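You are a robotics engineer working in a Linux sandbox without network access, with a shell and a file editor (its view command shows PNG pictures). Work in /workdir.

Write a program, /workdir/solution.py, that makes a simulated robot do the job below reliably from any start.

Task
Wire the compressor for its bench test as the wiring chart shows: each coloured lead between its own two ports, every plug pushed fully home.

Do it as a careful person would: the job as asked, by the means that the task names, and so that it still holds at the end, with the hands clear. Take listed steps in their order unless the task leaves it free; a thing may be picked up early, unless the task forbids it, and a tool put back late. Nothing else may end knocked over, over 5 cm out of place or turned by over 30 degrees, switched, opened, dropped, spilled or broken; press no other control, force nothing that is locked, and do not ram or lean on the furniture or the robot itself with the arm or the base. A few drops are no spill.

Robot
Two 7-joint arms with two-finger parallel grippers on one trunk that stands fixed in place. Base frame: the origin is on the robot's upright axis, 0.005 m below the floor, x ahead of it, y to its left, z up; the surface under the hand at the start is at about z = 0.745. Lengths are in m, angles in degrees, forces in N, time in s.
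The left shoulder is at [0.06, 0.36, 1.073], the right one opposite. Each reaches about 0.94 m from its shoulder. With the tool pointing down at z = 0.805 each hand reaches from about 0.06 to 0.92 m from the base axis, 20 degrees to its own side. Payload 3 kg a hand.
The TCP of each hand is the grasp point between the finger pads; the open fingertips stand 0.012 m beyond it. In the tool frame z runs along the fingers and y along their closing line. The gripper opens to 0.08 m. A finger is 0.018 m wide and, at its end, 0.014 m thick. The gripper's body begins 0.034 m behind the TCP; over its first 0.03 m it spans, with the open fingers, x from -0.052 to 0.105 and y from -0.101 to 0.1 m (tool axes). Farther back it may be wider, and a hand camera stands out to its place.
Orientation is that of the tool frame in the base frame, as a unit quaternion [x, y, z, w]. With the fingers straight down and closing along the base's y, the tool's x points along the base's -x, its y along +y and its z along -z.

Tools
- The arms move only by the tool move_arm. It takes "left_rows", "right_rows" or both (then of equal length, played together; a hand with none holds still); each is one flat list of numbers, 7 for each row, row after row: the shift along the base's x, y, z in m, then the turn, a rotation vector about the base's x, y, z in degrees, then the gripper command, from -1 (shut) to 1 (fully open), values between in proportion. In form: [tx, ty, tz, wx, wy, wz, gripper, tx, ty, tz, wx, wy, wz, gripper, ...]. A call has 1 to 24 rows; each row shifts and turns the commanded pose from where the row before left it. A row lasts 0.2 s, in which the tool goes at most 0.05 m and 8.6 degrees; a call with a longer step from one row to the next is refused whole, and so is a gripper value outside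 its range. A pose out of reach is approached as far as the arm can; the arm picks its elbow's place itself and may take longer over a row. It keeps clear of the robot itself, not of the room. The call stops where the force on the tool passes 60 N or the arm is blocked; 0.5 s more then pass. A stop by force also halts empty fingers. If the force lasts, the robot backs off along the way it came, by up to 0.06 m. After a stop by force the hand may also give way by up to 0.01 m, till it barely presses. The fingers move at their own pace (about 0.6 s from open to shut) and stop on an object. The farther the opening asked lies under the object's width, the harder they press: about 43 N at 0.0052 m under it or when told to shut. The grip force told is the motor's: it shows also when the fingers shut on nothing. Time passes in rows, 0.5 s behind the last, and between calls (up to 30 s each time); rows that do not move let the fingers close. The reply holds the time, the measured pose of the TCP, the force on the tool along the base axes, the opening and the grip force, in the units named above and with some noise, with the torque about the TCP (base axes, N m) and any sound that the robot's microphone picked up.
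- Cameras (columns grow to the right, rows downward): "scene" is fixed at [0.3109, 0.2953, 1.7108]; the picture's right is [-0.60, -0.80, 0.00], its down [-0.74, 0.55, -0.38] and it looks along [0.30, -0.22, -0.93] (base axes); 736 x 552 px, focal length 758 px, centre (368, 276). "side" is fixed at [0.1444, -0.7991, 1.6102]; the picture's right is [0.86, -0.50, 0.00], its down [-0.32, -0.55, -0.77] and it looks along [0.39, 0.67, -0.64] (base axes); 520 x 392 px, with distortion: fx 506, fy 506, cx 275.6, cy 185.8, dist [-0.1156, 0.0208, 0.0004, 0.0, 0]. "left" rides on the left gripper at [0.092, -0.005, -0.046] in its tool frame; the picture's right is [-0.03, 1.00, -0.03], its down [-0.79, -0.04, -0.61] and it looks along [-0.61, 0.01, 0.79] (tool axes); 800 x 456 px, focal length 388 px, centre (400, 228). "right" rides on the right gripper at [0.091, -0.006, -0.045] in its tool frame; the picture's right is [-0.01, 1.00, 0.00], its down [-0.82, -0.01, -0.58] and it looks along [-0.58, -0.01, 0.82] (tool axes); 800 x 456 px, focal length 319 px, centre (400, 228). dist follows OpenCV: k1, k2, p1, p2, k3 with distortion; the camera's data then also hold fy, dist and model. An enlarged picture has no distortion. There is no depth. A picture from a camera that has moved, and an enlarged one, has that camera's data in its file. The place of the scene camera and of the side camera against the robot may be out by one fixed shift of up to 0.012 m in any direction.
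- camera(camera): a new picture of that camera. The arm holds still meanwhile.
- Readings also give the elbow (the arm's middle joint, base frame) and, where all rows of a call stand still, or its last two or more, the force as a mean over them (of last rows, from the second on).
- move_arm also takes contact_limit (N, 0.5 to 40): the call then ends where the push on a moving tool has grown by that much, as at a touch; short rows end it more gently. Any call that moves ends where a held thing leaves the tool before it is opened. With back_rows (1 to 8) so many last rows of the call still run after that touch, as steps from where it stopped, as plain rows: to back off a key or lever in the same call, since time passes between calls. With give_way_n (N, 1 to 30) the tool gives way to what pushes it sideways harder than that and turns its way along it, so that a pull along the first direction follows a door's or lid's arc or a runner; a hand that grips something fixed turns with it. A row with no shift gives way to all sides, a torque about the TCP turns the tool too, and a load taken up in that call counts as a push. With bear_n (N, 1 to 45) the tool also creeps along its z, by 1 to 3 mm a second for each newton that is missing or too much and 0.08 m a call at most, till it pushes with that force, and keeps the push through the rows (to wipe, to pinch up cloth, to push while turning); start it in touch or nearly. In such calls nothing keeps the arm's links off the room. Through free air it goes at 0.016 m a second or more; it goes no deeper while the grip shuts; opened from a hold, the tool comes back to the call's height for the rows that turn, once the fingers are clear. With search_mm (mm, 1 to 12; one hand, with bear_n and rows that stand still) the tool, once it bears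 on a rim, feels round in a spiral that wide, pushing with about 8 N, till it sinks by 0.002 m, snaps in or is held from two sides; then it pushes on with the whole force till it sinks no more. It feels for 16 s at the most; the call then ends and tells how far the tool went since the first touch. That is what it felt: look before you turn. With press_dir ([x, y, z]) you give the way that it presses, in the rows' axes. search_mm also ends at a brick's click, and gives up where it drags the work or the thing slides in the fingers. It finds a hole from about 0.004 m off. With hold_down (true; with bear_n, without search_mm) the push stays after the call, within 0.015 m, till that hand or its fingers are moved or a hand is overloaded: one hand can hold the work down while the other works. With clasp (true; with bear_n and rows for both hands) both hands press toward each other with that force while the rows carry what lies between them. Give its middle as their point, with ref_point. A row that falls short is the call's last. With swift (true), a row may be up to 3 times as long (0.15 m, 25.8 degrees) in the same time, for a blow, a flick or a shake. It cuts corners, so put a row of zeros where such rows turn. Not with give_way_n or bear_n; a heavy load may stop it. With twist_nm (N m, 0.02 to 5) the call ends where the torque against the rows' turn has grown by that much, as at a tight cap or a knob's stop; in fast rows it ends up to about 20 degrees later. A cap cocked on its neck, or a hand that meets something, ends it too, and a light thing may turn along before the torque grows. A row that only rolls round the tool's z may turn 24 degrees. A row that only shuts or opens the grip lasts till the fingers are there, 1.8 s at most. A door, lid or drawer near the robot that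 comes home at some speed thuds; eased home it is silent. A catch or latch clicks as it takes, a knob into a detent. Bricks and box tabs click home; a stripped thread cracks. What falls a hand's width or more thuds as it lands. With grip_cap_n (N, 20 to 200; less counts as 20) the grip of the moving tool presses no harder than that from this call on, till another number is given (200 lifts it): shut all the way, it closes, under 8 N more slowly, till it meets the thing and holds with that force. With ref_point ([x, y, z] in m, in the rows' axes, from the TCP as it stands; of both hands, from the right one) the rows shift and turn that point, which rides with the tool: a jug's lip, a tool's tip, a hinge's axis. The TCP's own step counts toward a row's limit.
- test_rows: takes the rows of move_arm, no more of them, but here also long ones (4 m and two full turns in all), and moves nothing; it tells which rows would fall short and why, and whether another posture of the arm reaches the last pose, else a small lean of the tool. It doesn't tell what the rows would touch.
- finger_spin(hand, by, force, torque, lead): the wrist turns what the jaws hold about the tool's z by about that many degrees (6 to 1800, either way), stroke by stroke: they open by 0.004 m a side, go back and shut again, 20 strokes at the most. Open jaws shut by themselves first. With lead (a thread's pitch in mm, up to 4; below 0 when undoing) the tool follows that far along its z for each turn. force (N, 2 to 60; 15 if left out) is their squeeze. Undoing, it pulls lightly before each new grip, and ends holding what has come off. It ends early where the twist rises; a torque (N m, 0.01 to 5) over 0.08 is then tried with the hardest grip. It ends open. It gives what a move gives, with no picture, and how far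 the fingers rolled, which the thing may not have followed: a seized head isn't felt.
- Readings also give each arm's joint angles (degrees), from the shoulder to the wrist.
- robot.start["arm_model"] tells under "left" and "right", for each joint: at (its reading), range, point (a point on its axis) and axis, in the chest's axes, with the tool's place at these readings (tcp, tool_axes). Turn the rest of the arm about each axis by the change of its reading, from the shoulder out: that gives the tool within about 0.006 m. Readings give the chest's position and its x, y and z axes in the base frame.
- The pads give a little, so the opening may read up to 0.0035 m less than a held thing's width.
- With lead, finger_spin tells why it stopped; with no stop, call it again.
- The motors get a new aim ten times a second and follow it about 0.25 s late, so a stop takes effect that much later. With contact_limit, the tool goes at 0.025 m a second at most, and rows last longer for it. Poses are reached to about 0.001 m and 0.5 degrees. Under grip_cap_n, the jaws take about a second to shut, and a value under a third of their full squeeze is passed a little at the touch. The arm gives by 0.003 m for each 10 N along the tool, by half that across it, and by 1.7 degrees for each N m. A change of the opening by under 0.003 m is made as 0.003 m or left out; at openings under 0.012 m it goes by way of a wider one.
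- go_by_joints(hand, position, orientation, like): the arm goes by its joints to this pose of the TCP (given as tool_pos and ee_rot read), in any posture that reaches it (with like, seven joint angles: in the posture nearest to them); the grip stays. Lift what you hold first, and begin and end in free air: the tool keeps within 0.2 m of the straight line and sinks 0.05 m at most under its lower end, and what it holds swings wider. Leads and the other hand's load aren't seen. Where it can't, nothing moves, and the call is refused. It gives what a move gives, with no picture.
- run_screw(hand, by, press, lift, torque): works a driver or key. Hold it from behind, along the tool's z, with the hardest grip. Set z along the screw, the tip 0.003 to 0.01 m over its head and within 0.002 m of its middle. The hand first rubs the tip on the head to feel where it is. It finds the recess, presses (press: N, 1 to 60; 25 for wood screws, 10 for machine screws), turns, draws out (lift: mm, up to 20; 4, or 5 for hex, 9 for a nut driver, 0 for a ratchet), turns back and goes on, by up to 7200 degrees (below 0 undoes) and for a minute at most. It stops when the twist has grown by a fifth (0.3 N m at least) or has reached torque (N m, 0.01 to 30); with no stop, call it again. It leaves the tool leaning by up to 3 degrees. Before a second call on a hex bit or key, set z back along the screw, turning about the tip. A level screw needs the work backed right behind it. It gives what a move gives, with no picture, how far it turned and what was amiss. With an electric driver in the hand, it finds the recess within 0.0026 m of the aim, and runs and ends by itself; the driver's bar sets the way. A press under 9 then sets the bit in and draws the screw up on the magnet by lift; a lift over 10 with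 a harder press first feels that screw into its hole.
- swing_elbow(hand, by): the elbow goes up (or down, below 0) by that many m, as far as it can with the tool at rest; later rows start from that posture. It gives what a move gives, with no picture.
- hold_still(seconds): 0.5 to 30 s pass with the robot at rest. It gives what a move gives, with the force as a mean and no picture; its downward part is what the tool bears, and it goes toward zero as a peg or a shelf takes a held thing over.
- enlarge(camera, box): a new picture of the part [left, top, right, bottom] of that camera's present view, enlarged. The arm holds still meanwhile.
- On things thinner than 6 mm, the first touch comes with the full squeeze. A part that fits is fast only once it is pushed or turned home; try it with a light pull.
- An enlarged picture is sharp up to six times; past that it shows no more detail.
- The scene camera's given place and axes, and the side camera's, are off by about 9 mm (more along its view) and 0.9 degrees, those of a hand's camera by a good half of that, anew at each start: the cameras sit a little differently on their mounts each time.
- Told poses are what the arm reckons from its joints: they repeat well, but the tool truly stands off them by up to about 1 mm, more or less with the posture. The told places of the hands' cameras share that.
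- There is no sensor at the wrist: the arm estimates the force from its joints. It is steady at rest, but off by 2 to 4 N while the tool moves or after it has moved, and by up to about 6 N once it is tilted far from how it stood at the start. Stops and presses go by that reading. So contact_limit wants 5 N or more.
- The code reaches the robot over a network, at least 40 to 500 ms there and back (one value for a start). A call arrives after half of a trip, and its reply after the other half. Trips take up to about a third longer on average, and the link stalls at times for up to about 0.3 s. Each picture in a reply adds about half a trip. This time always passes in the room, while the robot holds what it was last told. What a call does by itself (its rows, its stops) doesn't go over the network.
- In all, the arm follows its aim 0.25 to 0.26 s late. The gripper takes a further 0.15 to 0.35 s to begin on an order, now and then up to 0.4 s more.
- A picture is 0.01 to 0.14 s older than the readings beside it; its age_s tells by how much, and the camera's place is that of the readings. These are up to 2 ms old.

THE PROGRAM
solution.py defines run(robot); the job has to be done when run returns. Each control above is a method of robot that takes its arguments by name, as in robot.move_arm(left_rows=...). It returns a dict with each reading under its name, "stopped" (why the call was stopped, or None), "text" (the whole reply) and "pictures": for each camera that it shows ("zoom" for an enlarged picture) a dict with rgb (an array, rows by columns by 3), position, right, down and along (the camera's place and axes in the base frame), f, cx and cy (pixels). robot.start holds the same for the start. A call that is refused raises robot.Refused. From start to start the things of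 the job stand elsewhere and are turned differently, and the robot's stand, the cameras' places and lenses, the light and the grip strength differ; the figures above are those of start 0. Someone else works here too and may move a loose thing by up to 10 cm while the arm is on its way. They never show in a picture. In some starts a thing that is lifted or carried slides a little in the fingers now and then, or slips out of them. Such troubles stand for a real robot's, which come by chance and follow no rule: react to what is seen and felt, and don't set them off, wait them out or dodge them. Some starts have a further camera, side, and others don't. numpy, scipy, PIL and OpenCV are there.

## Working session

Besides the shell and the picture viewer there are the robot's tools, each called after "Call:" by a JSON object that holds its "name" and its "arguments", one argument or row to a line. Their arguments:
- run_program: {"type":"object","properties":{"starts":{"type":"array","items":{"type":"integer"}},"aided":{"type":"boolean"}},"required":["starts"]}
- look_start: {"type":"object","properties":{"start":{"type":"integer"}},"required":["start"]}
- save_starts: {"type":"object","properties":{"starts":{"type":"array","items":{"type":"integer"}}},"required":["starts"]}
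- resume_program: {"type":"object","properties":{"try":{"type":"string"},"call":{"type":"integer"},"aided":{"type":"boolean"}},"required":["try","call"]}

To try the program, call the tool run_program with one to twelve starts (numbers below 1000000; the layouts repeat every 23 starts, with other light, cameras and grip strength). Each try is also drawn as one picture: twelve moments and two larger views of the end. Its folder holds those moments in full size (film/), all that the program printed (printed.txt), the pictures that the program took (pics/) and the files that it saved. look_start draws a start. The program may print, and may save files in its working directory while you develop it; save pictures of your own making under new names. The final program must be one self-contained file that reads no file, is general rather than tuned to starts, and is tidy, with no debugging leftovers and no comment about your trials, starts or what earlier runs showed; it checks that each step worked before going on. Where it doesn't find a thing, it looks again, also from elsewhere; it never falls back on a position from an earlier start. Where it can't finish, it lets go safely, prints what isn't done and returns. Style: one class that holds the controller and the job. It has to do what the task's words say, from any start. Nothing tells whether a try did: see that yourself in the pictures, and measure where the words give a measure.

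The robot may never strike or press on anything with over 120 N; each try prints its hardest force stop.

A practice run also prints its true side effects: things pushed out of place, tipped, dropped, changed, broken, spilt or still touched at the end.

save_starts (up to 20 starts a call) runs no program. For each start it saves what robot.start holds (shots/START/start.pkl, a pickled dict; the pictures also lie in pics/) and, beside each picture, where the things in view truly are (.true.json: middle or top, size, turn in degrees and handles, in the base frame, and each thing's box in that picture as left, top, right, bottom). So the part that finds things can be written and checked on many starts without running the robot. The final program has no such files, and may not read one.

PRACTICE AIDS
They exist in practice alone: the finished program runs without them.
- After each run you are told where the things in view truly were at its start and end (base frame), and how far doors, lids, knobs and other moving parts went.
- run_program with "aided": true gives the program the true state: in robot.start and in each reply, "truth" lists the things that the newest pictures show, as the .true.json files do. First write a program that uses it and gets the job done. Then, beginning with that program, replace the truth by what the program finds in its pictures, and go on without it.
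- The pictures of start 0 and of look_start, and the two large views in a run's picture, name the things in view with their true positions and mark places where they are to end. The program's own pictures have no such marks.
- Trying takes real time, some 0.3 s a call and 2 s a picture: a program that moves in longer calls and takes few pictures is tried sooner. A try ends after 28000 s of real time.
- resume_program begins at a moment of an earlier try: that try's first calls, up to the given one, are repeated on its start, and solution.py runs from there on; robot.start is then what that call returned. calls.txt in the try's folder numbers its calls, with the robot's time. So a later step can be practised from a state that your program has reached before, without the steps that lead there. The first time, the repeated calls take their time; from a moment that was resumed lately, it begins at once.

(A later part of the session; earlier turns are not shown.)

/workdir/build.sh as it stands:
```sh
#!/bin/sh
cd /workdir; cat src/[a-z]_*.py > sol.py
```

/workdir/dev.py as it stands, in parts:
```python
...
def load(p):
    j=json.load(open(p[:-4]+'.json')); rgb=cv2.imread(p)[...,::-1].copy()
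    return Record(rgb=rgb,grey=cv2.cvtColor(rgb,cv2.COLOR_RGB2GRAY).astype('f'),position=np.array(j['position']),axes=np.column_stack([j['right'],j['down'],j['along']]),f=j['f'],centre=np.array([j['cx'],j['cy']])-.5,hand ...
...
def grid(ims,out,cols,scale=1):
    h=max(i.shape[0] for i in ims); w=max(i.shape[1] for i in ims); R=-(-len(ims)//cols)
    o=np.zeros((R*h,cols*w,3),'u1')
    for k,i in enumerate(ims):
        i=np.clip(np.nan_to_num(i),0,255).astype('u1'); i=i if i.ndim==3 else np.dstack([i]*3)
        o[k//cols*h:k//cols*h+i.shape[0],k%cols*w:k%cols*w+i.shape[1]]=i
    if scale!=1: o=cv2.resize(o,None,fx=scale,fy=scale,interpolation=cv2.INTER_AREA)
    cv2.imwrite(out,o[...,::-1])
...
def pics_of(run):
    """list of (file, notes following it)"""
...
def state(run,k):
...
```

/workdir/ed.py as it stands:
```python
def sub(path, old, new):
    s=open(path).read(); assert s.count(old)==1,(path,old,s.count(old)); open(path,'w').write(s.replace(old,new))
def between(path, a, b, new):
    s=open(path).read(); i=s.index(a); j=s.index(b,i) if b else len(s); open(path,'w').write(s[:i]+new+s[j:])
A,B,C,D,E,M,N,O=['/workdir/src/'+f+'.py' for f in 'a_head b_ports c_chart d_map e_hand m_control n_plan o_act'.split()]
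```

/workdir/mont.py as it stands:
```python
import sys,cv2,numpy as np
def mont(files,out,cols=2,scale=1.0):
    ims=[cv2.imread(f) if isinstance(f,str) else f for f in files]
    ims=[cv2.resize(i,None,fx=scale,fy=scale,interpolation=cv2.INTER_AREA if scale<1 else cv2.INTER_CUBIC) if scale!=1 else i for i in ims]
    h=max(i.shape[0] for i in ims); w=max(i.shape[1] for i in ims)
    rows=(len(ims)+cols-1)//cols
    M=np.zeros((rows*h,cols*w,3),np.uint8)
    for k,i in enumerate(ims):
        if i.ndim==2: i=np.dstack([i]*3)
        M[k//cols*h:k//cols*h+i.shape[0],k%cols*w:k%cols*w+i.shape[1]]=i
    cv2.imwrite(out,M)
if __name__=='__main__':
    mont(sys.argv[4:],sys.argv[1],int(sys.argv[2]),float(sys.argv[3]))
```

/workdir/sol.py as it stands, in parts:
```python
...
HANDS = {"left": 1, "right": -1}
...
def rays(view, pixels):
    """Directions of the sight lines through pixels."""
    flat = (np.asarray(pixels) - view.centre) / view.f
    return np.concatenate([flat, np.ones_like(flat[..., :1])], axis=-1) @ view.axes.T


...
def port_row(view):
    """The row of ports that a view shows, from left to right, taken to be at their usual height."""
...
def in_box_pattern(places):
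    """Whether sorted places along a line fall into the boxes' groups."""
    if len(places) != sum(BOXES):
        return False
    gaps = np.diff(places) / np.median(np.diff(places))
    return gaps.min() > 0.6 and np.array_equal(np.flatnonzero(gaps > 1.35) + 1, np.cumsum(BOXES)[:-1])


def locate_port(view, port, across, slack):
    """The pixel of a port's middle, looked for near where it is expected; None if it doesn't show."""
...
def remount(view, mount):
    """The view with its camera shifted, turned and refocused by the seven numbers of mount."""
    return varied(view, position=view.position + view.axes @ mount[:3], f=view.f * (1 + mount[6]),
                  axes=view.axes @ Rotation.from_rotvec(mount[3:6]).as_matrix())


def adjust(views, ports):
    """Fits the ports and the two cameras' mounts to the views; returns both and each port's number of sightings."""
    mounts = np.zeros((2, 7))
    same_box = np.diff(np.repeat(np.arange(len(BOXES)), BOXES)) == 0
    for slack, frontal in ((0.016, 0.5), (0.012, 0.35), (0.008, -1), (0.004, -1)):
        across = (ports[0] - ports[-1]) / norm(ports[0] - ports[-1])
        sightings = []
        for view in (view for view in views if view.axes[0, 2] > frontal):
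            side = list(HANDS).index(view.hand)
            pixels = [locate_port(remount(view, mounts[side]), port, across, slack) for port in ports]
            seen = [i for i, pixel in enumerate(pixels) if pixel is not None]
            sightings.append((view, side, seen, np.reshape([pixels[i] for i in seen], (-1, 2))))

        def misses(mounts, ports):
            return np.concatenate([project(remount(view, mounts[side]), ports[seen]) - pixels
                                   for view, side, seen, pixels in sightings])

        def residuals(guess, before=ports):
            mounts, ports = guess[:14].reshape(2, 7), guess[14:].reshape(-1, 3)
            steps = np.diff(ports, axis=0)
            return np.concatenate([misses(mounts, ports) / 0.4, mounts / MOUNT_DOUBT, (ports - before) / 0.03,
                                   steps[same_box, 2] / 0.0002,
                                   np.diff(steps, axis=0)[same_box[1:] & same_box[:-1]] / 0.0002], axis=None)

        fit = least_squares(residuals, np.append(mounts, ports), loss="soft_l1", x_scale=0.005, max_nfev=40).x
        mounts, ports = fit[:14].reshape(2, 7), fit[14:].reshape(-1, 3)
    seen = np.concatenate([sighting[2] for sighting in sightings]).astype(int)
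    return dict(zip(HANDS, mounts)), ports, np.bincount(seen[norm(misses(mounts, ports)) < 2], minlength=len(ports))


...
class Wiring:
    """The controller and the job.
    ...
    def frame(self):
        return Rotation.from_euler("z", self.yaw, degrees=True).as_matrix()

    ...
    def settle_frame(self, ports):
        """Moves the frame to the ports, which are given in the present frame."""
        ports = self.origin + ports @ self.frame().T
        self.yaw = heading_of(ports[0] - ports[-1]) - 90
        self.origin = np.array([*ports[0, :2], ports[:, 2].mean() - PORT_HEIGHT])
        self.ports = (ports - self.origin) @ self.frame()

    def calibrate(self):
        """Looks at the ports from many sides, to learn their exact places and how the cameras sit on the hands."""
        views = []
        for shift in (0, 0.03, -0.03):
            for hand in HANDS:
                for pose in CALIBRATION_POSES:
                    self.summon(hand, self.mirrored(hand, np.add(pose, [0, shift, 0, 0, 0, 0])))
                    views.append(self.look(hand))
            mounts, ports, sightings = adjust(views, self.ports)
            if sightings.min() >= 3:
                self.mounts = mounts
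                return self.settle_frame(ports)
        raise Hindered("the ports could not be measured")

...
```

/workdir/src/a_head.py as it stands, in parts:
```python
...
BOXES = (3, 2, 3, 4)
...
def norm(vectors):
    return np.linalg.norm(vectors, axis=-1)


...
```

```bash
cd /workdir; grep -h '## END' runs/012_*/calls.log; grep '##' runs/012_start49/calls.log | grep -v -e near -e touch | head -60 | cut -c1-130 | sed 's/ cpu.*//; s/turn 0 lean 0 roll 0//'
```

```text
## END home 12 steps 30 fails 2 origin [0.7587 0.3243 0.744 ] -3.5 port z 0.0316
## END home 3 steps 61 fails 37 origin [0.7845 0.3903 0.7414] -0.2 port z 0.0207
## END home 12 steps 34 fails 3 origin [0.7674 0.3556 0.7427] 3.8 port z 0.029
## END home 12 steps 28 fails 0 origin [0.7723 0.3226 0.7415] 0.8 port z 0.0285
## END home 12 steps 34 fails 1 origin [0.7945 0.2801 0.7482] -2.3 port z 0.0284
## END home 12 steps 36 fails 3 origin [0.7583 0.3227 0.7341] 1.4 port z 0.0316
## END home 12 steps 28 fails 2 origin [0.7595 0.356  0.735 ] 2.7 port z 0.031
## END home 12 steps 26 fails 1 origin [0.7988 0.3043 0.7376] -1.9 port z 0.0311
## table [0.0082 0.0083]
## STEP 1 shift yellow left plug at [-0.213  0.154] hd 91 turn 180 lean -8 roll 0 behind 0.00 -> 7 [-0.402 -0.071]
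## refit [ 1.  -1.5] -1.0 miss [-0.7  0.2 -0.7] w 0.0122
## STEP 2 shift yellow right plug at [-0.208 -0.333] hd -108  behind 0.00 -> 11 [-0.402 -0.503]
## refit [0. 0.] 0.0 miss [-0.1 -0.9 58.3] w 0.0798
## TROUBLE the yellow lead is no longer where it was
## STEP 3 shift yellow right plug at [-0.208 -0.333] hd -108  behind 0.00 -> 11 [-0.402 -0.503]
## refit [0. 0.] 0.0 miss [ 0.2 -1.  57.7] w 0.0798
## TROUBLE the yellow lead is no longer where it was
## STEP 4 shift green right plug at [-0.16 -0.53] hd -85  behind 0.00 -> 8 [-0.36  -0.539]
## refit [0. 0.] 0.0 miss [-0.4  0.7 60.7] w 0.0798
## TROUBLE the green lead is no longer where it was
## STEP 5 shift green left plug at [-0.233  0.061] hd 96  behind 0.00 -> 2 [-0.36   0.079]
## refit [ 2.2 -4.9] 0.0 miss [ 0.4 -0.4 -0.2] w 0.0122
## STEP 6 shift yellow left plug at [-0.445 -0.044] hd 179 turn 0 lean 12 roll 0 behind 0.00 -> 7 [-0.402 -0.071]
## refit [ 5.4 -1.4] -1.0 miss [-0.4 -0.   0.1] w 0.012
## STEP 7 shift green right plug at [-0.166 -0.47 ] hd -83  behind 0.00 -> 8 [-0.36  -0.521]
## refit [0. 0.] 0.0 miss [ 0.4 -0.5 59.1] w 0.0798
## TROUBLE the green lead is no longer where it was
## STEP 8 shift green right plug at [-0.166 -0.47 ] hd -83  behind 0.00 -> 8 [-0.36  -0.521]
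## refit [0. 0.] 0.0 miss [ 0.4 -0.1 58.2] w 0.0798
## TROUBLE the green lead is no longer where it was
## STEP 9 shift red left plug at [-0.164 -0.142] hd 92  behind 0.00 -> 6 [-0.354 -0.119]
## refit [ 0.7 -2. ] 0.0 miss [-0.4  0.2 -0.3] w 0.0122
## STEP 10 shift yellow right cord at [-0.18  -0.197] hd -99  behind 0.14 -> 11 [-0.408 -0.365]
## refit [0. 0.] 0.0 miss [-0.3 -0.1 61.8] w 0.0798
## TROUBLE the yellow lead is no longer where it was
## STEP 11 shift red right plug at [-0.2   -0.503] hd -84  behind 0.00 -> 10 [-0.312 -0.539]
## refit [0. 0.] 0.0 miss [ 0.2 -0.8 60.3] w 0.0798
## TROUBLE the red lead is no longer where it was
## STEP 12 shift red right plug at [-0.2   -0.503] hd -84  behind 0.00 -> 10 [-0.312 -0.539]
## refit [0. 0.] 0.0 miss [-0.2 -0.9 61.2] w 0.0798
## TROUBLE the red lead is no longer where it was
## STEP 13 shift red right plug at [-0.36  -0.106] hd 125 turn -180 lean 0 roll 0 behind 0.44 -> 10 [-0.438 -0.149]
## refit [0. 0.] 0.0 miss [ 0.4 -0.3 60.3] w 0.0798
## TROUBLE the red lead is no longer where it was
## STEP 14 shift red right cord at [-0.237 -0.322] hd -48  behind 0.19 -> 10 [-0.384 -0.353]
## refit [-3.4 -1.2] -17.0 miss [-0.2 -0.1  3.9] w 0.0136
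## TROUBLE something is in the way of the fingers at the red lead
## STEP 15 shift green right plug at [-0.192 -0.467] hd -69  behind 0.00 -> 8 [-0.36  -0.521]
## refit [0. 0.] 0.0 miss [-0.1  0.  58.7] w 0.0797
## TROUBLE the green lead is no longer where it was
## STEP 16 shift green right plug at [-0.192 -0.468] hd -69  behind 0.00 -> 8 [-0.36  -0.521]
## refit [0. 0.] 0.0 miss [ 0.3 -0.1 58.3] w 0.0797
## TROUBLE the green lead is no longer where it was
## STEP 17 shift black right plug at [-0.074 -0.594] hd -83 turn -180 lean 0 roll -5 behind 0.00 -> 9 [-0.264 -0.539]
## refit [0. 0.] 0.0 miss [ 0.5  0.7 59.3] w 0.0797
## TROUBLE the black lead is no longer where it was
## STEP 18 shift black left plug at [-0.119 -0.071] hd 94  behind 0.00 -> 4 [-0.264  0.007]
## refit [ 1.1 -1.5] 0.0 miss [-0.3  0.3 -0.9] w 0.0122
## STEP 19 shift black right plug at [-0.081 -0.474] hd -82 turn 0 lean 0 roll 5 behind 0.00 -> 9 [-0.264 -0.521]
## refit [0. 0.] 0.0 miss [ 0.4 -0.6 59.5] w 0.0797
## TROUBLE the black lead is no longer where it was
## STEP 20 shift black right plug at [-0.081 -0.474] hd -82 turn 0 lean 0 roll 5 behind 0.00 -> 9 [-0.264 -0.521]
## refit [0. 0.] 0.0 miss [ 0.2 -0.  59.5] w 0.0797
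## TROUBLE the black lead is no longer where it was
## STEP 21 shift brown right plug at [-0.116 -0.369] hd -91  behind 0.00 -> 3 [-0.156 -0.335]
## refit [0. 0.] 0.0 miss [-0.5  0.  57.9] w 0.0797
## TROUBLE the brown lead is no longer where it was
## STEP 22 shift brown right plug at [-0.116 -0.369] hd -91  behind 0.00 -> 3 [-0.156 -0.335]
```

```bash
cd /workdir && sed -n 1,50p src/b_ports.py; cat > t16.py <<'E'
from dev import *
from sol import *
for n in (46,49,50,51,52,54,55,56):
    w,top=state(f'012_start{n}',1)
    print(n,*[(w.mounts[h]*1000).round(1) for h in HANDS])
    if n==49: print((w.ports*1000).round(1).T)
P=pics_of('012_start49')
grid([load(f).rgb for f,_ in P[:2]+P[11:19]],'v/a.png',4,.55)
print([f.split('/')[-1] for f,_ in P[:24]])
E
python3 t16.py
```

```text
def ring_scores(view, middle, across, half_size, cell, sizes):
    """How much each point of an upright patch looks like a port; returns the points and their scores."""
    a, b = np.meshgrid(*(np.arange(-round(h / cell), round(h / cell) + 1) * cell for h in half_size))
    points = middle + a[..., None] * across + b[..., None] * UP
    patch = sample(view.grey, project(view, points))
    best = np.zeros_like(patch)
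    for size in sizes:
        reach = round(1.25 * size * RING_RADIUS / cell)
        radius = np.hypot(*np.mgrid[-reach:reach + 1, -reach:reach + 1]) * cell / (size * RING_RADIUS)
        model = np.interp(radius, [0.12, 0.38, 0.55, 0.71, 0.92, 1.08], [0, 1, 1, 0, 0, 1]).astype(np.float32)
        scores = np.pad(cv2.matchTemplate(np.nan_to_num(patch), model, cv2.TM_CCOEFF_NORMED), reach)
        scores[ndimage.maximum_filter(np.isnan(patch), 2 * reach + 1)] = 0
        best = np.maximum(best, scores)
    return points, best


def port_row(view):
    """The row of ports that a view shows, from left to right, taken to be at their usual height."""
    height = TABLE_GUESS + PORT_HEIGHT
    sights = []
    for distance in 0.12 * 1.08 ** np.arange(20):
        middle = np.array([view.position[0] + distance, view.position[1], height])
        points, scores = ring_scores(view, middle, level(90), (0.32, 0.1), 0.001, [1.0])
        peaks = (scores > 0.6) & (scores == ndimage.maximum_filter(scores, 15))
        sights += zip(scores[peaks], points[peaks] - view.position)
    spots, scores = np.empty((0, 3)), np.empty(0)
    for score, direction in sorted(sights, key=lambda sight: -sight[0]):
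        spot = view.position + direction * (height - view.position[2]) / direction[2]
        if score > 0.8 * scores.max(initial=0) and np.all(norm(spots - spot) > 0.015):
            spots, scores = np.vstack([spots, spot]), np.append(scores, score)
    lines = [np.abs((spots - spot) @ level(yaw)) < 0.008 for spot in spots for yaw in range(-20, 21)]
    row = spots[max(lines, key=lambda near: np.sum(scores[near] ** 4), default=[])]
    return row[np.argsort(-row[:, 1])]


def in_box_pattern(places):
    """Whether sorted places along a line fall into the boxes' groups."""
    if len(places) != sum(BOXES):
        return False
    gaps = np.diff(places) / np.median(np.diff(places))
    return gaps.min() > 0.6 and np.array_equal(np.flatnonzero(gaps > 1.35) + 1, np.cumsum(BOXES)[:-1])


def locate_port(view, port, across, slack):
    """The pixel of a port's middle, looked for near where it is expected; None if it doesn't show."""
    cell = 0.0004
    half = 1.4 * RING_RADIUS + slack
    points, scores = ring_scores(view, port, across, (half, half), cell, 1.07 ** np.arange(-4, 3))
46 [ 2.6 -5.4  3.5 -3.4  1.8  5.5  1.6] [-4.2  0.9 -6.4 -5.2 -4.8 -4.5  1.1]
49 [ 2.2 -1.1 -1.8 -5.5  3.1  0.3 -1.2] [12.1  0.5 26.3  0.3 -0.3  8.1 -0.3]
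[[   0.    -1.2   -2.3   -5.5   -6.8   10.5    9.2    8.     4.1    2.7    1.4    0. ]
 [   0.   -38.6  -77.2 -164.  -202.5 -272.8 -311.5 -350.2 -438.8 -477.4 -516.  -554.6]
 [  29.3   29.2   29.2   29.5   29.6   14.5   14.5   14.5   14.6   14.6   14.7   14.8]]
50 [ 1.6  7.9  3.2 -8.  -6.1 -0.2  5.2] [ 5.1 -1.5 -3.1  2.1 -0.6 -3.   1.7]
51 [ 1.  -1.7 -8.4 -3.3  7.7  6.7 -1. ] [ 4.2 -4.  -5.9  0.3  7.7 -1.4 -0.2]
52 [ 0.2 -4.9 -0.9  4.3 -7.1 -1.1  0.4] [ 1.6  5.4 -2.7  3.7  1.4  1.2 -0.8]
54 [-3.6  1.   2.8 -2.2  2.8 -3.8 -5.6] [  5.8  -1.8   6.8  -1.1   3.4 -13.1   3.2]
55 [ 2.  -0.6  1.   0.9 -9.2 -0.5 -1.9] [ 3.  -4.5 -3.6 -4.3  4.1  3.4  0.1]
56 [-0.4 -3.  -6.6  4.3  4.7 -3.6  2.2] [  1.2   3.3   6.4   1.4 -14.4   0.1   0.5]
['002_left.png', '003_right.png', '008_left.png', '010_left.png', '013_left.png', '015_left.png', '018_left.png', '020_left.png', '023_left.png', '025_left.png', '027_left.png', '034_right.png', '036_right.png', '038_right.png', '041_right.png', '043_right.png', '046_right.png', '048_right.png', '050_right.png', '055_left.png', '056_zoom.png', '058_right.png', '059_zoom.png', '061_left.png']
```

View /workdir/v/a.png

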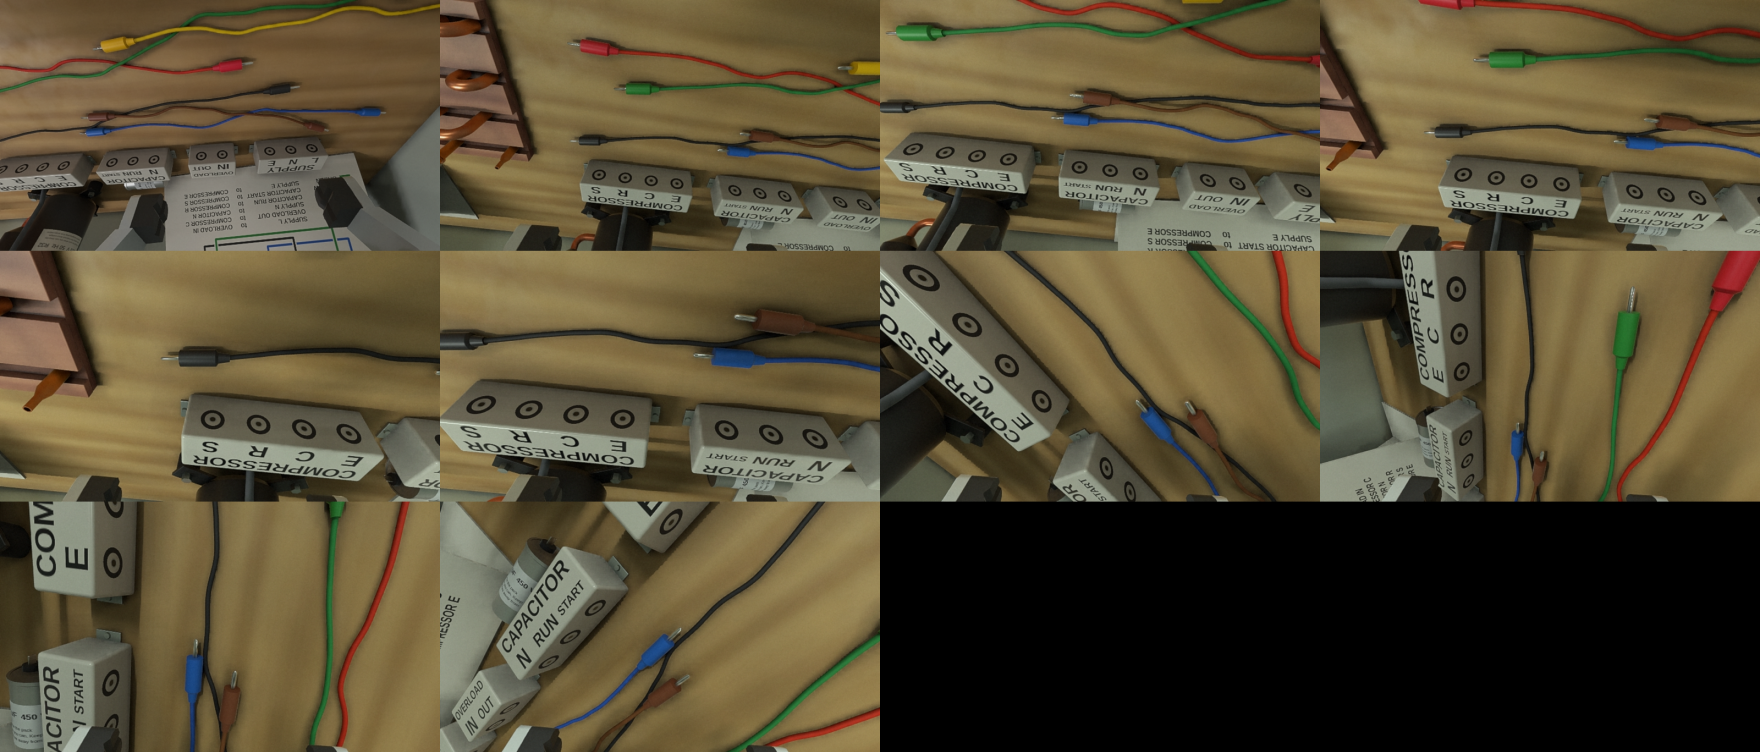

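```bash
cd /workdir && cat > t17.py <<'E'
from dev import *
import sol
from sol import *
import sys
def calviews(run):
    fs=[f for f in sorted(glob.glob(f'runs/{run}/pics/*.png'),key=lambda f:int(f.split('/')[-1].split('_')[0])) if '/000_' not in f]
    z=[i for i,f in enumerate(fs) if 'zoom' in f][0]
    w=Wiring(Record(start={})); l,r=(port_row(load(f)) for f in fs[:2]); w.settle_frame(np.vstack([l[:5],r[-7:]]))
    vs=[load(f) for f in fs[z-17:z-1]]
    for v in vs: v.position=(v.position-w.origin)@w.frame(); v.axes=w.frame().T@v.axes
    return w,vs
if __name__=='__main__':
    w,vs=calviews(sys.argv[1]); print((w.ports*1000).round().T)
    ls=sol.least_squares; lp=sol.locate_port; log=[]
    def LP(view,port,across,slack):
        p=lp(view,port,across,slack); 
        if p is None: log.append('   .   ')
        else:
            d=rays(view,p); q=view.position+d*(port[0]-view.position[0])/d[0]-port; log.append('%3.0f,%3.0f'%tuple(q[1:]*1000))
        return p
    def LS(f,x,**k):
        r=ls(f,x,**k)
        if LS.n<1 or sys.argv[2:]:
            for i in range(0,len(log),12): print(' '.join(log[i:i+12]))
        LS.n+=1; print(sum('.' not in l for l in log),r.nfev,round(r.cost),(r.x[:14]*1000).round()); print((r.x[14:].reshape(-1,3)*1000).round().T[2]); log.clear(); return r
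    LS.n=0; sol.least_squares=LS; sol.locate_port=LP
    print(adjust(vs,w.ports)[2])
E
python3 t17.py 012_start49
```

```text
[[   0.   -2.   -2.   -4.   -5.    4.    4.    3.    2.    1.    1.   -0.]
 [   0.  -38.  -77. -164. -202. -274. -314. -353. -445. -485. -525. -565.]
 [  29.   29.   29.   29.   29.   29.   29.   29.   29.   29.   29.   29.]]
 -0, -0  -1,  1  -1,  1   0,  0  -0,  1 -18, -8 -18, -8 -18, -8    .     18, -9  17,-10  16,-10
  1,  0   0,  1   0,  1   1,  0   1,  1    .     17, -6  15, -7    .       .       .       .   
  1,  1   1,  2   1,  2   1,  1   2,  2    .       .       .       .       .       .       .   
 -0,  1  -1,  2  -0,  2   1,  1   1,  2    .     17, -7  15, -7    .       .       .       .   
  2, -1   1, -0   1, -1   1, -2   0, -1    .     10,-11    .       .       .       .       .   
   .       .      7,  7   8,  7   7,  8  -5,  1  -5,  1  -6,  1  -7,  0  -7,  0  -7,  1  -8,  1
   .       .       .       .       .      1,  0   1,  0   0,  1  -0,  0  -0,  0  -1,  0  -2,  1
   .       .       .       .       .       .       .       .      6, -2   5, -2   4, -1   2, -1
   .       .       .       .       .      1,  0  -0,  0  -2,  0  -4, -0  -5, -0  -6,  0  -8,  0
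64 31 318 [ 2.  1. -5. -5.  2. -0. -1. 10.  3. 23.  1.  0.  8. -1.]
[35. 34. 34. 35. 35. 20. 20. 20. 20. 20. 20. 20.]
68 16 167 [ 3. -1. -1. -4.  1.  1. -4. 14. -0. 24.  0. -1.  8.  0.]
[30. 30. 30. 30. 30. 17. 17. 17. 17. 17. 17. 17.]
72 6 161 [ 2. -1. -2. -5.  3.  1. -2. 14.  0. 24.  0. -0.  8. -0.]
[31. 31. 30. 31. 31. 17. 17. 17. 17. 17. 17. 17.]
71 5 142 [ 2. -1. -2. -5.  3.  0. -1. 12.  0. 26.  0. -0.  8. -0.]
[31. 31. 31. 31. 31. 16. 16. 16. 16. 16. 16. 16.]
[5 6 6 9 8 3 3 5 4 4 5 4]
```

```bash
cd /workdir && cat > p15.py <<'E'
from ed import *
between(B,'    for slack, frontal in','        def misses','''    nearer_side = np.repeat([0, 0, 1, 1], BOXES)
    # While the guess is rough, each camera keeps to the ports on its own side, lest it mistake one for its neighbour.
    for slack, frontal in ((0.016, 0.5), (0.014, 0.35), (0.014, -1), (0.008, -1), (0.004, -1)):
        across = (ports[0] - ports[-1]) / norm(ports[0] - ports[-1])
        sightings = []
        for view in (view for view in views if view.axes[0, 2] > frontal):
            side = list(HANDS).index(view.hand)
            pixels = {i: locate_port(remount(view, mounts[side]), ports[i], across, slack)
                      for i in np.flatnonzero((nearer_side == side) | (slack < 0.01))}
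            seen = [i for i, pixel in pixels.items() if pixel is not None]
            sightings.append((view, side, seen, np.reshape([pixels[i] for i in seen], (-1, 2))))

''')
E
python3 p15.py; ./build.sh; cat > t18.py <<'E'
from t17 import *
import time,multiprocessing as mp
cv2.setNumThreads(1)
def one(a):
    run,seed=a
    fs=[f for f in sorted(glob.glob(f'runs/{run}/pics/*.png'),key=lambda f:int(f.split('/')[-1].split('_')[0])) if '/000_' not in f]
    z=[i for i,f in enumerate(fs) if 'zoom' in f][0]
    rng=np.random.default_rng(seed); M={h:rng.normal(size=7)*[.005,.005,.005,.007,.007,.007,0]*(seed>0) for h in HANDS}
    ld=lambda f:(lambda v:remount(v,M[v.hand]))(load(f))
    w=Wiring(Record(start={})); l,r=(port_row(ld(f)) for f in fs[:2]); P=np.vstack([l[:5],r[-7:]])
    if not in_box_pattern(-P[:,1]): return run,seed,'no pattern',np.diff(P[:,1]*1000).round()
    w.settle_frame(P); vs=[ld(f) for f in fs[z-17:z-1]]
    for v in vs: v.position=(v.position-w.origin)@w.frame(); v.axes=w.frame().T@v.axes
    t=time.process_time(); m,p,s=adjust(vs,w.ports); w.settle_frame(p)
    return run,seed,'%.0fs'%(time.process_time()-t),s.min(),s.sum(),(np.ptp(w.ports,axis=0)*1000).round(1),(w.origin*1000).round(1),[round(float(norm(m[h][:3])*1000)) for h in HANDS]
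if __name__=='__main__':
    runs=[r[5:] for r in sorted(glob.glob('runs/01[12]_*'))]
    jobs=[(r,int(s) and int(s)*100+i) for i,r in enumerate(runs) for s in sys.argv[1:]]
    with mp.Pool(2) as p:
        for o in p.imap(one,jobs): print(*o)
E
OMP_NUM_THREADS=1 OPENBLAS_NUM_THREADS=1 python3 t18.py 0 1 2
```

```text
011_start24 0 5s 5 112 [  0.8 570.2   0.6] [757.9 385.1 732.9] [4, 4]
011_start24 100 5s 5 112 [  0.8 570.2   0.6] [757.9 385.1 732.8] [7, 4]
011_start24 200 5s 5 112 [  0.8 570.2   0.6] [757.9 385.1 732.9] [5, 13]
011_start25 0 5s 5 87 [  1.7 566.6   0.8] [815.3 329.1 731.2] [4, 10]
011_start25 101 5s 5 87 [  1.7 566.6   0.8] [815.3 329.1 731.2] [8, 16]
011_start25 201 5s 2 81 [  3.6 563.7   1.8] [815.3 329.1 731.5] [16, 15]
011_start30 0 5s 4 92 [  0.7 577.7   0.5] [763.5 343.7 738. ] [2, 3]
011_start30 102 5s 4 92 [  0.7 577.7   0.5] [763.6 343.7 738. ] [13, 18]
011_start30 202 5s 4 92 [  0.7 577.7   0.5] [763.5 343.7 738. ] [10, 8]
011_start36 0 5s 5 107 [  1.3 570.2   0.4] [782.1 395.7 733.8] [10, 13]
011_start36 103 5s 5 107 [  1.3 570.2   0.4] [782.1 395.7 733.8] [14, 17]
011_start36 203 5s 5 107 [  1.3 570.2   0.4] [782.1 395.7 733.8] [15, 16]
012_start46 0 5s 5 101 [  1.4 579.7   0.8] [758.7 324.3 746.6] [7, 8]
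012_start46 104 5s 5 101 [  1.4 579.7   0.8] [758.7 324.3 746.6] [11, 6]
012_start46 204 5s 5 101 [  1.4 579.7   0.8] [758.7 324.3 746.6] [10, 14]
012_start49 0 5s 5 99 [  0.9 571.5   0.7] [784.1 390.4 741.8] [3, 7]
012_start49 105 5s 5 99 [  0.9 571.5   0.7] [784.1 390.4 741.8] [15, 15]
012_start49 205 5s 5 99 [  0.9 571.5   0.7] [784.1 390.4 741.8] [16, 12]
012_start50 0 5s 6 100 [  1.9 566.5   0.8] [767.4 355.6 742.7] [9, 6]
012_start50 106 5s 6 100 [  1.9 566.5   0.8] [767.4 355.6 742.7] [7, 7]
012_start50 206 5s 6 100 [  1.9 566.5   0.8] [767.4 355.6 742.7] [9, 17]
012_start51 0 5s 5 111 [  1.8 568.3   0.2] [772.3 322.6 741. ] [9, 8]
012_start51 107 5s 5 111 [  1.8 568.3   0.2] [772.3 322.6 741. ] [11, 5]
012_start51 207 5s 5 111 [  1.8 568.3   0.2] [772.3 322.6 741. ] [11, 18]
012_start52 0 5s 5 100 [  1.3 568.9   0.2] [794.6 280.1 747.6] [5, 6]
012_start52 108 5s 5 100 [  1.3 568.9   0.2] [794.6 280.1 747.6] [19, 16]
012_start52 208 5s 5 100 [  1.3 569.    0.2] [794.5 280.1 747.6] [7, 11]
012_start54 0 5s 5 99 [  0.9 577.2   0.8] [758.3 322.6 736.7] [5, 9]
012_start54 109 5s 5 99 [  0.9 577.2   0.8] [758.3 322.6 736.7] [9, 8]
012_start54 209 5s 5 99 [  0.9 577.3   0.8] [758.3 322.6 736.7] [11, 17]
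012_start55 0 5s 5 105 [  0.4 576.6   0.6] [759.5 355.9 737. ] [2, 7]
012_start55 110 5s 5 105 [  0.4 576.6   0.6] [759.5 355.9 737. ] [5, 15]
012_start55 210 5s 5 105 [  0.4 576.5   0.6] [759.5 355.9 737. ] [8, 10]
012_start56 0 5s 5 93 [  1.1 577.7   0.2] [798.8 304.3 739.6] [7, 7]
012_start56 111 5s 5 93 [  1.1 577.7   0.2] [798.8 304.3 739.6] [7, 13]
012_start56 211 5s 3 60 [ 11.8 558.1  22.3] [798.7 304.3 727. ] [6, 23]
```

```bash
cd /workdir && cat > p16.py <<'E'
from ed import *
sub(B,'((0.016, 0.5), (0.014, 0.35), (0.014, -1), (0.008, -1), (0.004, -1))','((0.016, 0.9), (0.016, 0.5), (0.014, -0.3), (0.008, -1), (0.004, -1))')
sub(B,'view.axes[0, 2] > frontal','view.axes[1, 0] > frontal')
sub(M,'if sightings.min() >= 3:','if sightings.min() >= 3 and np.ptp(ports[:, 2]) < 0.003:')
E
python3 p16.py; ./build.sh; OMP_NUM_THREADS=1 OPENBLAS_NUM_THREADS=1 python3 t18.py 0 2 3 4 5 6 7 > /tmp/o.txt; python3 - <<'E'
import re
ref={}
for l in open('/tmp/o.txt'):
    w=l.split(); 
    if 'pattern' in l: print(l); continue
    v=[float(x) for g in re.findall(r'\[([^\],]*)\]',l) for x in g.split()]
    r=ref.setdefault(w[0],v)
    if max(abs(a-b) for a,b in zip(r,v))>.4: print(l.strip())
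print(len(open('/tmp/o.txt').readlines()))
E
```

```text
011_start25 201 5s 1 75 [ 33.9 530.5  31.6] [815.4 329.2 736.7] [16, 13]
011_start25 701 5s 1 66 [ 32.4 534.7  30.4] [815.  329.3 741.9] [4, 20]
012_start46 304 no pattern [-43. -44. -87. -45. -57. -43. -43. -81. -42. -42. -42.]

012_start52 708 5s 1 53 [ 68.3 596.8  34. ] [875.6 299.4 733.6] [27, 12]
84
```

```bash
cd /workdir && for n in 56 54; do echo == $n; grep -B5 -A3 'TROUBLE stopped' runs/012_start$n/calls.log | cut -c1-210; done
```

```text
== 56
368 664.8 move_arm   r n2 p[0.7577, -0.1898, 0.7763] F[-36.1, -1.5, 5.4] w0.0127 q[3, 49, 9, 96, -35, 19, -137] el-0.33 
369 665.8 move_arm   r n2 p[0.7578, -0.1897, 0.7759] F[-39.5, -1.3, 6.2] w0.0127 q[3, 49, 10, 95, -34, 19, -138] el-0.33 
370 666.8 move_arm   r n2 p[0.7586, -0.1897, 0.776] F[-40.3, -1.1, 5.4] w0.0127 q[3, 49, 10, 95, -34, 20, -138] el-0.33 
371 667.7 move_arm   r n2 p[0.7589, -0.1897, 0.7761] F[-40.7, -1.1, 6.0] w0.0127 q[3, 49, 10, 95, -34, 20, -138] el-0.33 
372 668.7 move_arm   r n2 p[0.7625, -0.1901, 0.7766] F[0.2, -1.0, 1.9] w0.0127 q[2, 50, 10, 94, -34, 21, -139] el-0.33 {'stopped': 'stopped in row 2 (right hand): the force on the tool passed its limit at 75 N 
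## TROUBLE stopped in row 2 (right hand): the force on the tool passed its limit at 75 N (the readings are from after the stop); the commanded pose is now the measured one
373 670.5 move_arm {'contact_limit': 40}  r n1 p[0.7329, -0.189, 0.7757] F[-0.2, -1.1, 0.7] w0.0127 q[4, 46, 9, 101, -36, 17, -135] el-0.33 {'heard': 'pop', 'stops so far': '1, the hardest at 75 N'}
374 672.7 move_arm {'contact_limit': 10}  r n1 p[0.7335, -0.1892, 0.8177] F[-1.2, 0.8, 1.0] w0.0127 q[1, 41, 12, 104, -34, 20, -137] el-0.33 {'stops so far': '1, the hardest at 75 N'}
375 679.2 move_arm {'contact_limit': 10}  r n16 p[0.5894, -0.227, 0.8176] F[0.2, 0.1, 0.9] w0.0129 q[28, 28, -10, 118, -15, 46, -42] el-0.27 {'stops so far': '1, the hardest at 75 N'}
== 54
365 621.0 move_arm {'contact_limit': 12}  l n2 p[0.5645, 0.3921, 0.8136] F[-1.0, -0.8, -0.2] w0.0129 q[14, 21, -15, 135, 15, 23, -101] el0.34 
366 629.2 move_arm {'contact_limit': 12}  l n6 p[0.3784, 0.3946, 0.7842] F[-1.3, 0.0, 1.0] w0.0129 q[17, 10, -15, 166, 31, 4, -78] el0.34 
367 631.5 move_arm {'contact_limit': 8}  l n9 p[0.3785, 0.3939, 0.7504] F[-1.8, -0.7, 1.8] w0.0129 q[0, 19, 5, 162, 47, -2, -92] el0.35 
368 632.9 move_arm   l n2 p[0.3785, 0.3939, 0.7505] F[-0.3, -1.1, 1.8] w0.0179 q[-2, 19, 7, 162, 48, -3, -93] el0.36 
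369 635.0 move_arm   l n7 p[0.377, 0.3932, 0.8579] F[-2.5, 0.8, 2.1] w0.0179 q[25, -12, -38, 170, -21, 20, -41] el0.41 {'stopped': 'stopped in row 7 (left hand): the arm was blocked; the commanded pose is now t
## TROUBLE stopped in row 7 (left hand): the arm was blocked; the commanded pose is now the measured one
370 635.9 move_arm   l n2 p[0.3775, 0.3931, 0.8579] F[-2.1, -0.5, 2.1] w0.0179 q[26, -12, -38, 170, -21, 20, -41] el0.41 {'stops so far': 1}
371 637.1 move_arm {'contact_limit': 10}  l n4 p[0.3756, 0.3906, 0.8629] F[0.2, -0.8, 1.8] w0.0179 q[25, -13, -37, 170, -22, 22, -40] el0.41 {'stopped': 'stopped in row 1 (left hand): the arm was blocked (forea
372 638.0 move_arm {'contact_limit': 10}  l n1 p[0.3758, 0.3907, 0.8603] F[-1.6, 0.7, 1.7] w0.0179 q[25, -13, -37, 170, -21, 21, -41] el0.41 {'stopped': 'stopped in row 1 (left hand): the arm was blocked (forea
--
376 643.4 move_arm   l n2 p[0.3773, 0.3938, 0.8322] F[-2.0, -0.3, 3.1] w0.0798 q[31, -4, -41, 170, -11, 13, -48] el0.39 {'hardest press of base, trunk or arm so far': '56 N', 'stops so far': 4}
377 645.5 move_arm {'contact_limit': 10}  l n5 p[0.3755, 0.3907, 0.864] F[-0.2, -0.9, 1.1] w0.0798 q[24, -14, -36, 170, -22, 23, -41] el0.41 {'stopped': 'stopped in row 2 (left hand): the arm was blocked (forea
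378 647.3 move_arm {'contact_limit': 10}  l n1 p[0.3772, 0.3941, 0.8336] F[-1.8, -0.2, 2.0] w0.0798 q[30, -5, -40, 170, -12, 13, -48] el0.39 {'hardest press of base, trunk or arm so far': '60 N', 'stops so far'
379 648.3 move_arm   l n2 p[0.3773, 0.3941, 0.8338] F[-1.8, -0.2, 2.0] w0.0798 q[30, -5, -40, 170, -12, 13, -47] el0.39 {'hardest press of base, trunk or arm so far': '60 N', 'stops so far': 5}
380 649.5 move_arm   l n3 p[0.3775, 0.3661, 0.8699] F[-1.9, -0.9, 1.1] w0.0798 q[26, -15, -33, 170, -21, 23, -36] el0.41 {'stopped': 'stopped in row 3 (left hand): the arm was blocked; the commanded pose is now
## TROUBLE stopped in row 3 (left hand): the arm was blocked; the commanded pose is now the measured one
381 653.2 go_by_joints   l n0 p[0.5693, 0.278, 1.1547] F[-1.1, 1.8, -0.7] w0.0798 q[10, -20, 0, 137, -8, 37, -162] el0.37 {'hardest press of base, trunk or arm so far': '60 N', 'stops so far': 6}
382 654.8 move_arm   l n5 p[0.5695, 0.278, 1.1536] F[-1.3, -1.1, 1.1] w0.0798 q[10, -20, 0, 137, -8, 37, -162] el0.37 r n5 p[0.5811, -0.2184, 1.1542] F[-0.1, -2.0, -0.6] w0.0801 q[19, -16, -2, 132, -11, 38, -15
383 None enlarge {'camera': 'left', 'box': [217, 63, 623, 244]}  
```

```bash
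cd /workdir && grep -h '^371 ' runs/012_start54/calls.log | cut -c140-; grep -h '^372 ' runs/012_start56/calls.log | cut -c260-; grep -c 'hardest press' runs/01[12]_*/calls.log | tr '\n' ' '; cat runs/01[12]_*/calls.log | grep -o "'heard': '[^']*'" | sort | uniq -c; python3 - <<'E'
import re,glob,numpy as np
R=[]
for f in sorted(glob.glob('runs/01[12]_*/calls.log')):
    Q=[]
    for l in open(f):
        for h,p,q in re.findall(r' ([lr]) n\d+ p(\[[^\]]*\]) F\[[^\]]*\] w\S+ q(\[[^\]]*\])',l):
            p=eval(p);q=eval(q); r=np.hypot(p[0]-.06,p[1]-(.36 if h=='l' else -.36)); R.append([r,p[2],*q]); Q.append(q)
    print(f[5:16],np.min(Q,0),np.max(Q,0))
R=np.array(R)
for z0,z1 in((.74,.77),(.8,.83),(.86,.9)):
    print(z0,[(round(float(r),2),int(R[m,5].min()),int(R[m,5].max())) for r in np.arange(.31,.4,.01) if (m:=(R[:,0]>r)&(R[:,0]<r+.01)&(R[:,1]>z0)&(R[:,1]<z1)).any()])
import pickle; print(pickle.load(open('shots/0/start.pkl','rb'))['arm_model']['left']['range'])
E
```

```text
1 {'stopped': 'stopped in row 1 (left hand): the arm was blocked (forearm on something outside); the commanded pose is now the measured one', 'hardest press of base, trunk or arm so far': '56 N', 'stops so far': 2, 'stopped in row 1 (left hand)': 'the arm was blocked (forearm on something outside); the commanded pose is now the measured one'}
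nded pose is now the measured one', 'heard': 'snap', 'stops so far': '1, the hardest at 75 N', 'stopped in row 2 (right hand)': 'the force on the tool passed its limit at 75 N (the readings are from after the stop); the commanded pose is now the measured one'}
runs/011_start24/calls.log:0 runs/011_start25/calls.log:0 runs/011_start30/calls.log:0 runs/011_start36/calls.log:0 runs/012_start46/calls.log:0 runs/012_start49/calls.log:0 runs/012_start50/calls.log:0 runs/012_start51/calls.log:0 runs/012_start52/calls.log:0 runs/012_start54/calls.log:456 runs/012_start55/calls.log:0 runs/012_start56/calls.log:0       1 'heard': 'pop'
    134 'heard': 'snap'
      8 'heard': 'thud'
011_start24 [ -38  -21  -41   55  -77  -17 -199] [ 72  69  43 165  41  62  42]
011_start25 [ -33  -14  -36   52  -58   -3 -208] [ 72  71  35 169  85  59 118]
011_start30 [ -38  -22  -47   74  -77   -9 -209] [ 62  59  29 171  42  59  72]
011_start36 [ -28  -23  -53   66  -72  -14 -204] [ 56  64  32 170  38  64 101]
012_start46 [ -24  -23  -42   79  -95  -17 -185] [ 62  57  29 169  22  65 102]
012_start49 [ -28  -26 -123   49  -54   -8 -186] [142  61  25 169  40  80 113]
012_start50 [ -28  -20  -36   55  -59   -3 -176] [ 50  70  29 171  37  78 101]
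012_start51 [ -14  -19  -35   66  -68   -3 -177] [ 54  63  24 170  26  59 113]
012_start52 [ -16  -17  -37   52  -57   -1 -181] [ 58  72  29 169  22  60 108]
012_start54 [ -40  -40  -54   68  -62   -3 -191] [ 57  63  32 170  48  58  97]
012_start55 [ -26  -21  -49   63  -62   -5 -177] [ 64  65  30 168  58  58  93]
012_start56 [ -16  -16  -29   55  -72   -2 -180] [ 55  70  25 169  27  70 113]
0.74 [(0.31, 164, 166), (0.32, 157, 166), (0.33, 158, 164), (0.34, 147, 163), (0.35, 148, 160), (0.36, 146, 158), (0.37, 145, 160), (0.38, 142, 156), (0.39, 142, 154), (0.4, 139, 153)]
0.8 [(0.31, 163, 170), (0.32, 162, 169), (0.33, 165, 167), (0.34, 150, 165), (0.35, 150, 163), (0.36, 149, 165), (0.37, 147, 164), (0.38, 144, 159), (0.39, 145, 157), (0.4, 141, 155)]
0.86 [(0.31, 164, 171), (0.32, 164, 170), (0.33, 166, 168), (0.34, 151, 168), (0.35, 151, 164), (0.36, 150, 165), (0.37, 148, 161), (0.38, 145, 159), (0.39, 145, 158), (0.4, 142, 155)]
[[-164.0, 164.0], [-99.0, 99.0], [-164.0, 164.0], [6.0, 174.0], [-164.0, 164.0], [-33.0, 179.0], [-209.0, 119.0]]
```

```bash
cd /workdir && for n in 46 50 52 54 55; do echo == $n; grep '##' runs/012_start$n/calls.log | grep -v near | awk '/STEP/{b=""} {b=b"\n"$0} /TROUBLE/&&!/stopped/{print b; b=""}' | grep . | cut -c4-130 | sed 's/ cpu.*//; s/turn 0 lean 0 roll 0//'; done
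```

```text
== 46
STEP 15 shift brown right cord at [-0.16  -0.252] hd -86  behind 0.04 -> 3 [-0.162 -0.204]
refit [ 1.3 -0.1] 0.8 miss [ 0.9 -0.5  3.1] w 0.0134
TROUBLE something is in the way of the fingers at the brown lead
STEP 21 shift blue right plug at [-0.184 -0.405] hd -82  behind 0.00 -> 5 [-0.222 -0.45 ]
refit [ 0.1 -0.4] 1.0 miss [ 0.1 -1.   0. ] w 0.0138
TROUBLE the blue lead is caught
== 50
STEP 8 shift brown left plug at [-0.081 -0.229] hd -53 turn 180 lean 0 roll -5 behind 0.00 -> 3 [-0.222 -0.274]
refit [ 2.9 -0.9] 0.0 miss [ 0.9 -0.4  5.4] w 0.0235
TROUBLE something is in the way of the fingers at the brown lead
STEP 18 shift black left plug at [-0.204 -0.024] hd 90  behind 0.00 -> 4 [-0.156  0.026]
refit [ 2.3 -3.6] 0.0 miss [0.1 0.3 0.8] w 0.003
TROUBLE the black lead is not in the fingers
STEP 23 plug_in blue right plug at [-0.188 -0.46 ] hd -116 turn 0 lean 20 roll 0 behind 0.00 -> 5 [ 0.001 -0.289]
refit [ 1.8 -0.4] 0.0 miss [ 0.9 -0.1 -0.3] w 0.0116
touch [-14.2   0.3   0.4] [-2.0614 -0.8664  0.5   ]
searched [-12.9   3.6   5.6] [-8.928   1.3897 -1.1   ]
TROUBLE the blue plug did not find its port
== 52
STEP 10 shift brown left plug at [-0.044  0.029] hd 66 turn 0 lean 0 roll -9 behind 0.00 -> 0 [-0.228  0.065]
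refit [0. 0.] 0.0 miss [-0.4 -0.2 57.6] w 0.0799
TROUBLE the brown lead is no longer where it was
== 54
STEP 16 shift blue left plug at [-0.382  0.09 ] hd 126  behind 0.00 -> 1 [-0.192  0.081]
refit [ 6.9 -7.9] 1.0 miss [  1.5 -12.9  17.5] w 0.0244
TROUBLE something is in the way of the fingers at the blue lead
STEP 17 shift blue left plug at [-0.383  0.09 ] hd 127  behind 0.00 -> 1 [-0.192  0.081]
refit [ 7.4 -8.1] -1.0 miss [-0.4  0.5 -0.6] w 0.0129
TROUBLE the blue lead is caught
== 55
STEP 13 shift brown left plug at [-0.064  0.069] hd 67 turn 0 lean 0 roll -9 behind 0.00 -> 0 [-0.138  0.075]
refit [0. 0.] 0.0 miss [ 0.2 -0.  58.2] w 0.0799
TROUBLE the brown lead is no longer where it was
STEP 14 shift brown left plug at [-0.064  0.069] hd 67 turn 0 lean 0 roll -9 behind 0.00 -> 0 [-0.138  0.075]
refit [0. 0.] 0.0 miss [ 0.   0.2 58.4] w 0.0799
TROUBLE the brown lead is no longer where it was
```

```bash
cd /workdir && for f in runs/01[12]_*/calls.log; do awk -v f=${f:5:11} '/## STEP/{s=$0} /thud/{print f, substr(s,9,100); print "     ", substr($0,1,120)}' $f; done; grep '## STEP 1[345] ' runs/012_start54/calls.log; ls runs/012_start54/film runs/012_start54/pics | tr '\n' ' ' | cut -c1-500; sed -n '369,372p' runs/012_start54/calls.txt | cut -c1-300
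```

```text
011_start24 26 shift red left cord at [-0.25  -0.032] hd -26 turn 0 lean 0 roll 0 behind 0.07 -> 6 [-0.288 -0.14
      631 1308.0 go_by_joints   l n0 p[0.5718, 0.3281, 1.1532] F[-1.4, -2.1, 1.6] w0.0183 q[6, -21, -1, 137, -8, 37, -165] el0
011_start30 3 shift green left plug at [-0.366  0.082] hd 14 turn 0 lean 0 roll 0 behind 0.00 -> 2 [-0.384  0.07
      128 219.8 move_arm   l n2 p[0.3829, 0.4185, 0.877] F[0.5, 1.2, 0.3] w0.0801 q[19, -15, -35, 168, -21, 26, -88] el0.41 {'
012_start49 9 shift red left plug at [-0.164 -0.142] hd 92 turn 0 lean 0 roll 0 behind 0.00 -> 6 [-0.354 -0.119]
      213 409.8 move_arm   l n7 p[0.4297, 0.2733, 0.8817] F[-1.2, 0.3, 0.7] w0.0181 q[20, -6, -7, 160, -1, 26, -75] el0.35 {'h
012_start54 5 shift yellow left plug at [-0.199  0.015] hd 79 turn 0 lean 0 roll 0 behind 0.00 -> 7 [-0.324 -0.0
      166 273.4 move_arm   l n7 p[0.4377, 0.2162, 0.874] F[-1.2, -0.6, -0.2] w0.0179 q[41, -1, -21, 155, 0, 26, -67] el0.34 {'
012_start54 7 shift yellow left plug at [-0.246 -0.048] hd 61 turn 0 lean 0 roll 0 behind 0.00 -> 7 [-0.252 -0.0
      206 339.6 move_arm   l n7 p[0.5089, 0.2177, 0.8741] F[-2.3, -1.3, 1.3] w0.0179 q[17, 7, 0, 143, 0, 29, -70] el0.32 {'hea
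012_start54 12 shift brown right plug at [-0.421 -0.332] hd -141 turn 0 lean 0 roll 0 behind 0.00 -> 3 [-0.204 -
      307 523.2 move_arm   r n7 p[0.5607, 0.0267, 0.8743] F[-1.7, 0.1, -2.0] w0.0179 q[29, 29, 9, 108, -6, 42, -49] el-0.24 {'
012_start54 25 shift blue right plug at [-0.169 -0.367] hd -40 turn 0 lean 0 roll 0 behind 0.00 -> 5 [-0.138 -0.
      612 1065.4 move_arm   r n7 p[0.6275, 0.0281, 0.8738] F[-0.9, -1.0, -2.7] w0.0176 q[47, 38, -15, 93, 12, 49, -34] el-0.18
012_start56 14 plug_in black right plug at [-0.192 -0.54 ] hd -105 turn 0 lean 20 roll 0 behind 0.00 -> 9 [-0.  
      378 694.8 move_arm {'contact_limit': 10}  r n6 p[0.5906, -0.2279, 1.0178] F[-0.1, 1.2, 0.6] w0.0179 q[27, 9, -8, 113, -1
## STEP 13 shift brown left plug at [-0.107 -0.114] hd -16 turn 0 lean 12 roll 0 behind 0.00 -> 0 [-0.24   0.045] cpu 1.4
## STEP 14 shift blue left plug at [-0.105  0.038] hd 89 turn 0 lean 0 roll 0 behind 0.00 -> 1 [-0.192  0.075] cpu 1.6
## STEP 15 shift blue left plug at [-0.193  0.083] hd 92 turn 0 lean 0 roll 0 behind 0.47 -> 5 [-0.378  0.081] cpu 1.4
runs/012_start54/film: 00_0s.png 01_49s.png 02_101s.png 03_145s.png 04_234s.png 05_375s.png 06_585s.png 07_760s.png 08_943s.png 09_1103s.png 10_1370s.png 11_1630s.png  runs/012_start54/pics: 000_left.json 000_left.png 000_right.json 000_right.png 000_scene.json 000_scene.png 000_side.json 000_side.png 002_left.json 002_left.png 003_right.json 003_right.png 008_left.json 008_left.png 010_left.json 010_left.png 013_left.json 013_left.png 015_left.json 015_left.png 017_left.json 017_left.png 020_le
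369 635.0 s move_arm
370 635.9 s move_arm
371 637.1 s move_arm
372 638.0 s move_arm
```

```bash
cd /workdir && python3 mont.py v/a.png 3 0.55 runs/012_start54/map{15,16,17,18}.png runs/012_start54/pics/000_scene.png runs/012_start46/map{15,21,22}.png runs/012_start50/map{08,18,23}.png runs/012_start55/map13.png
```

```text
(no output)
```

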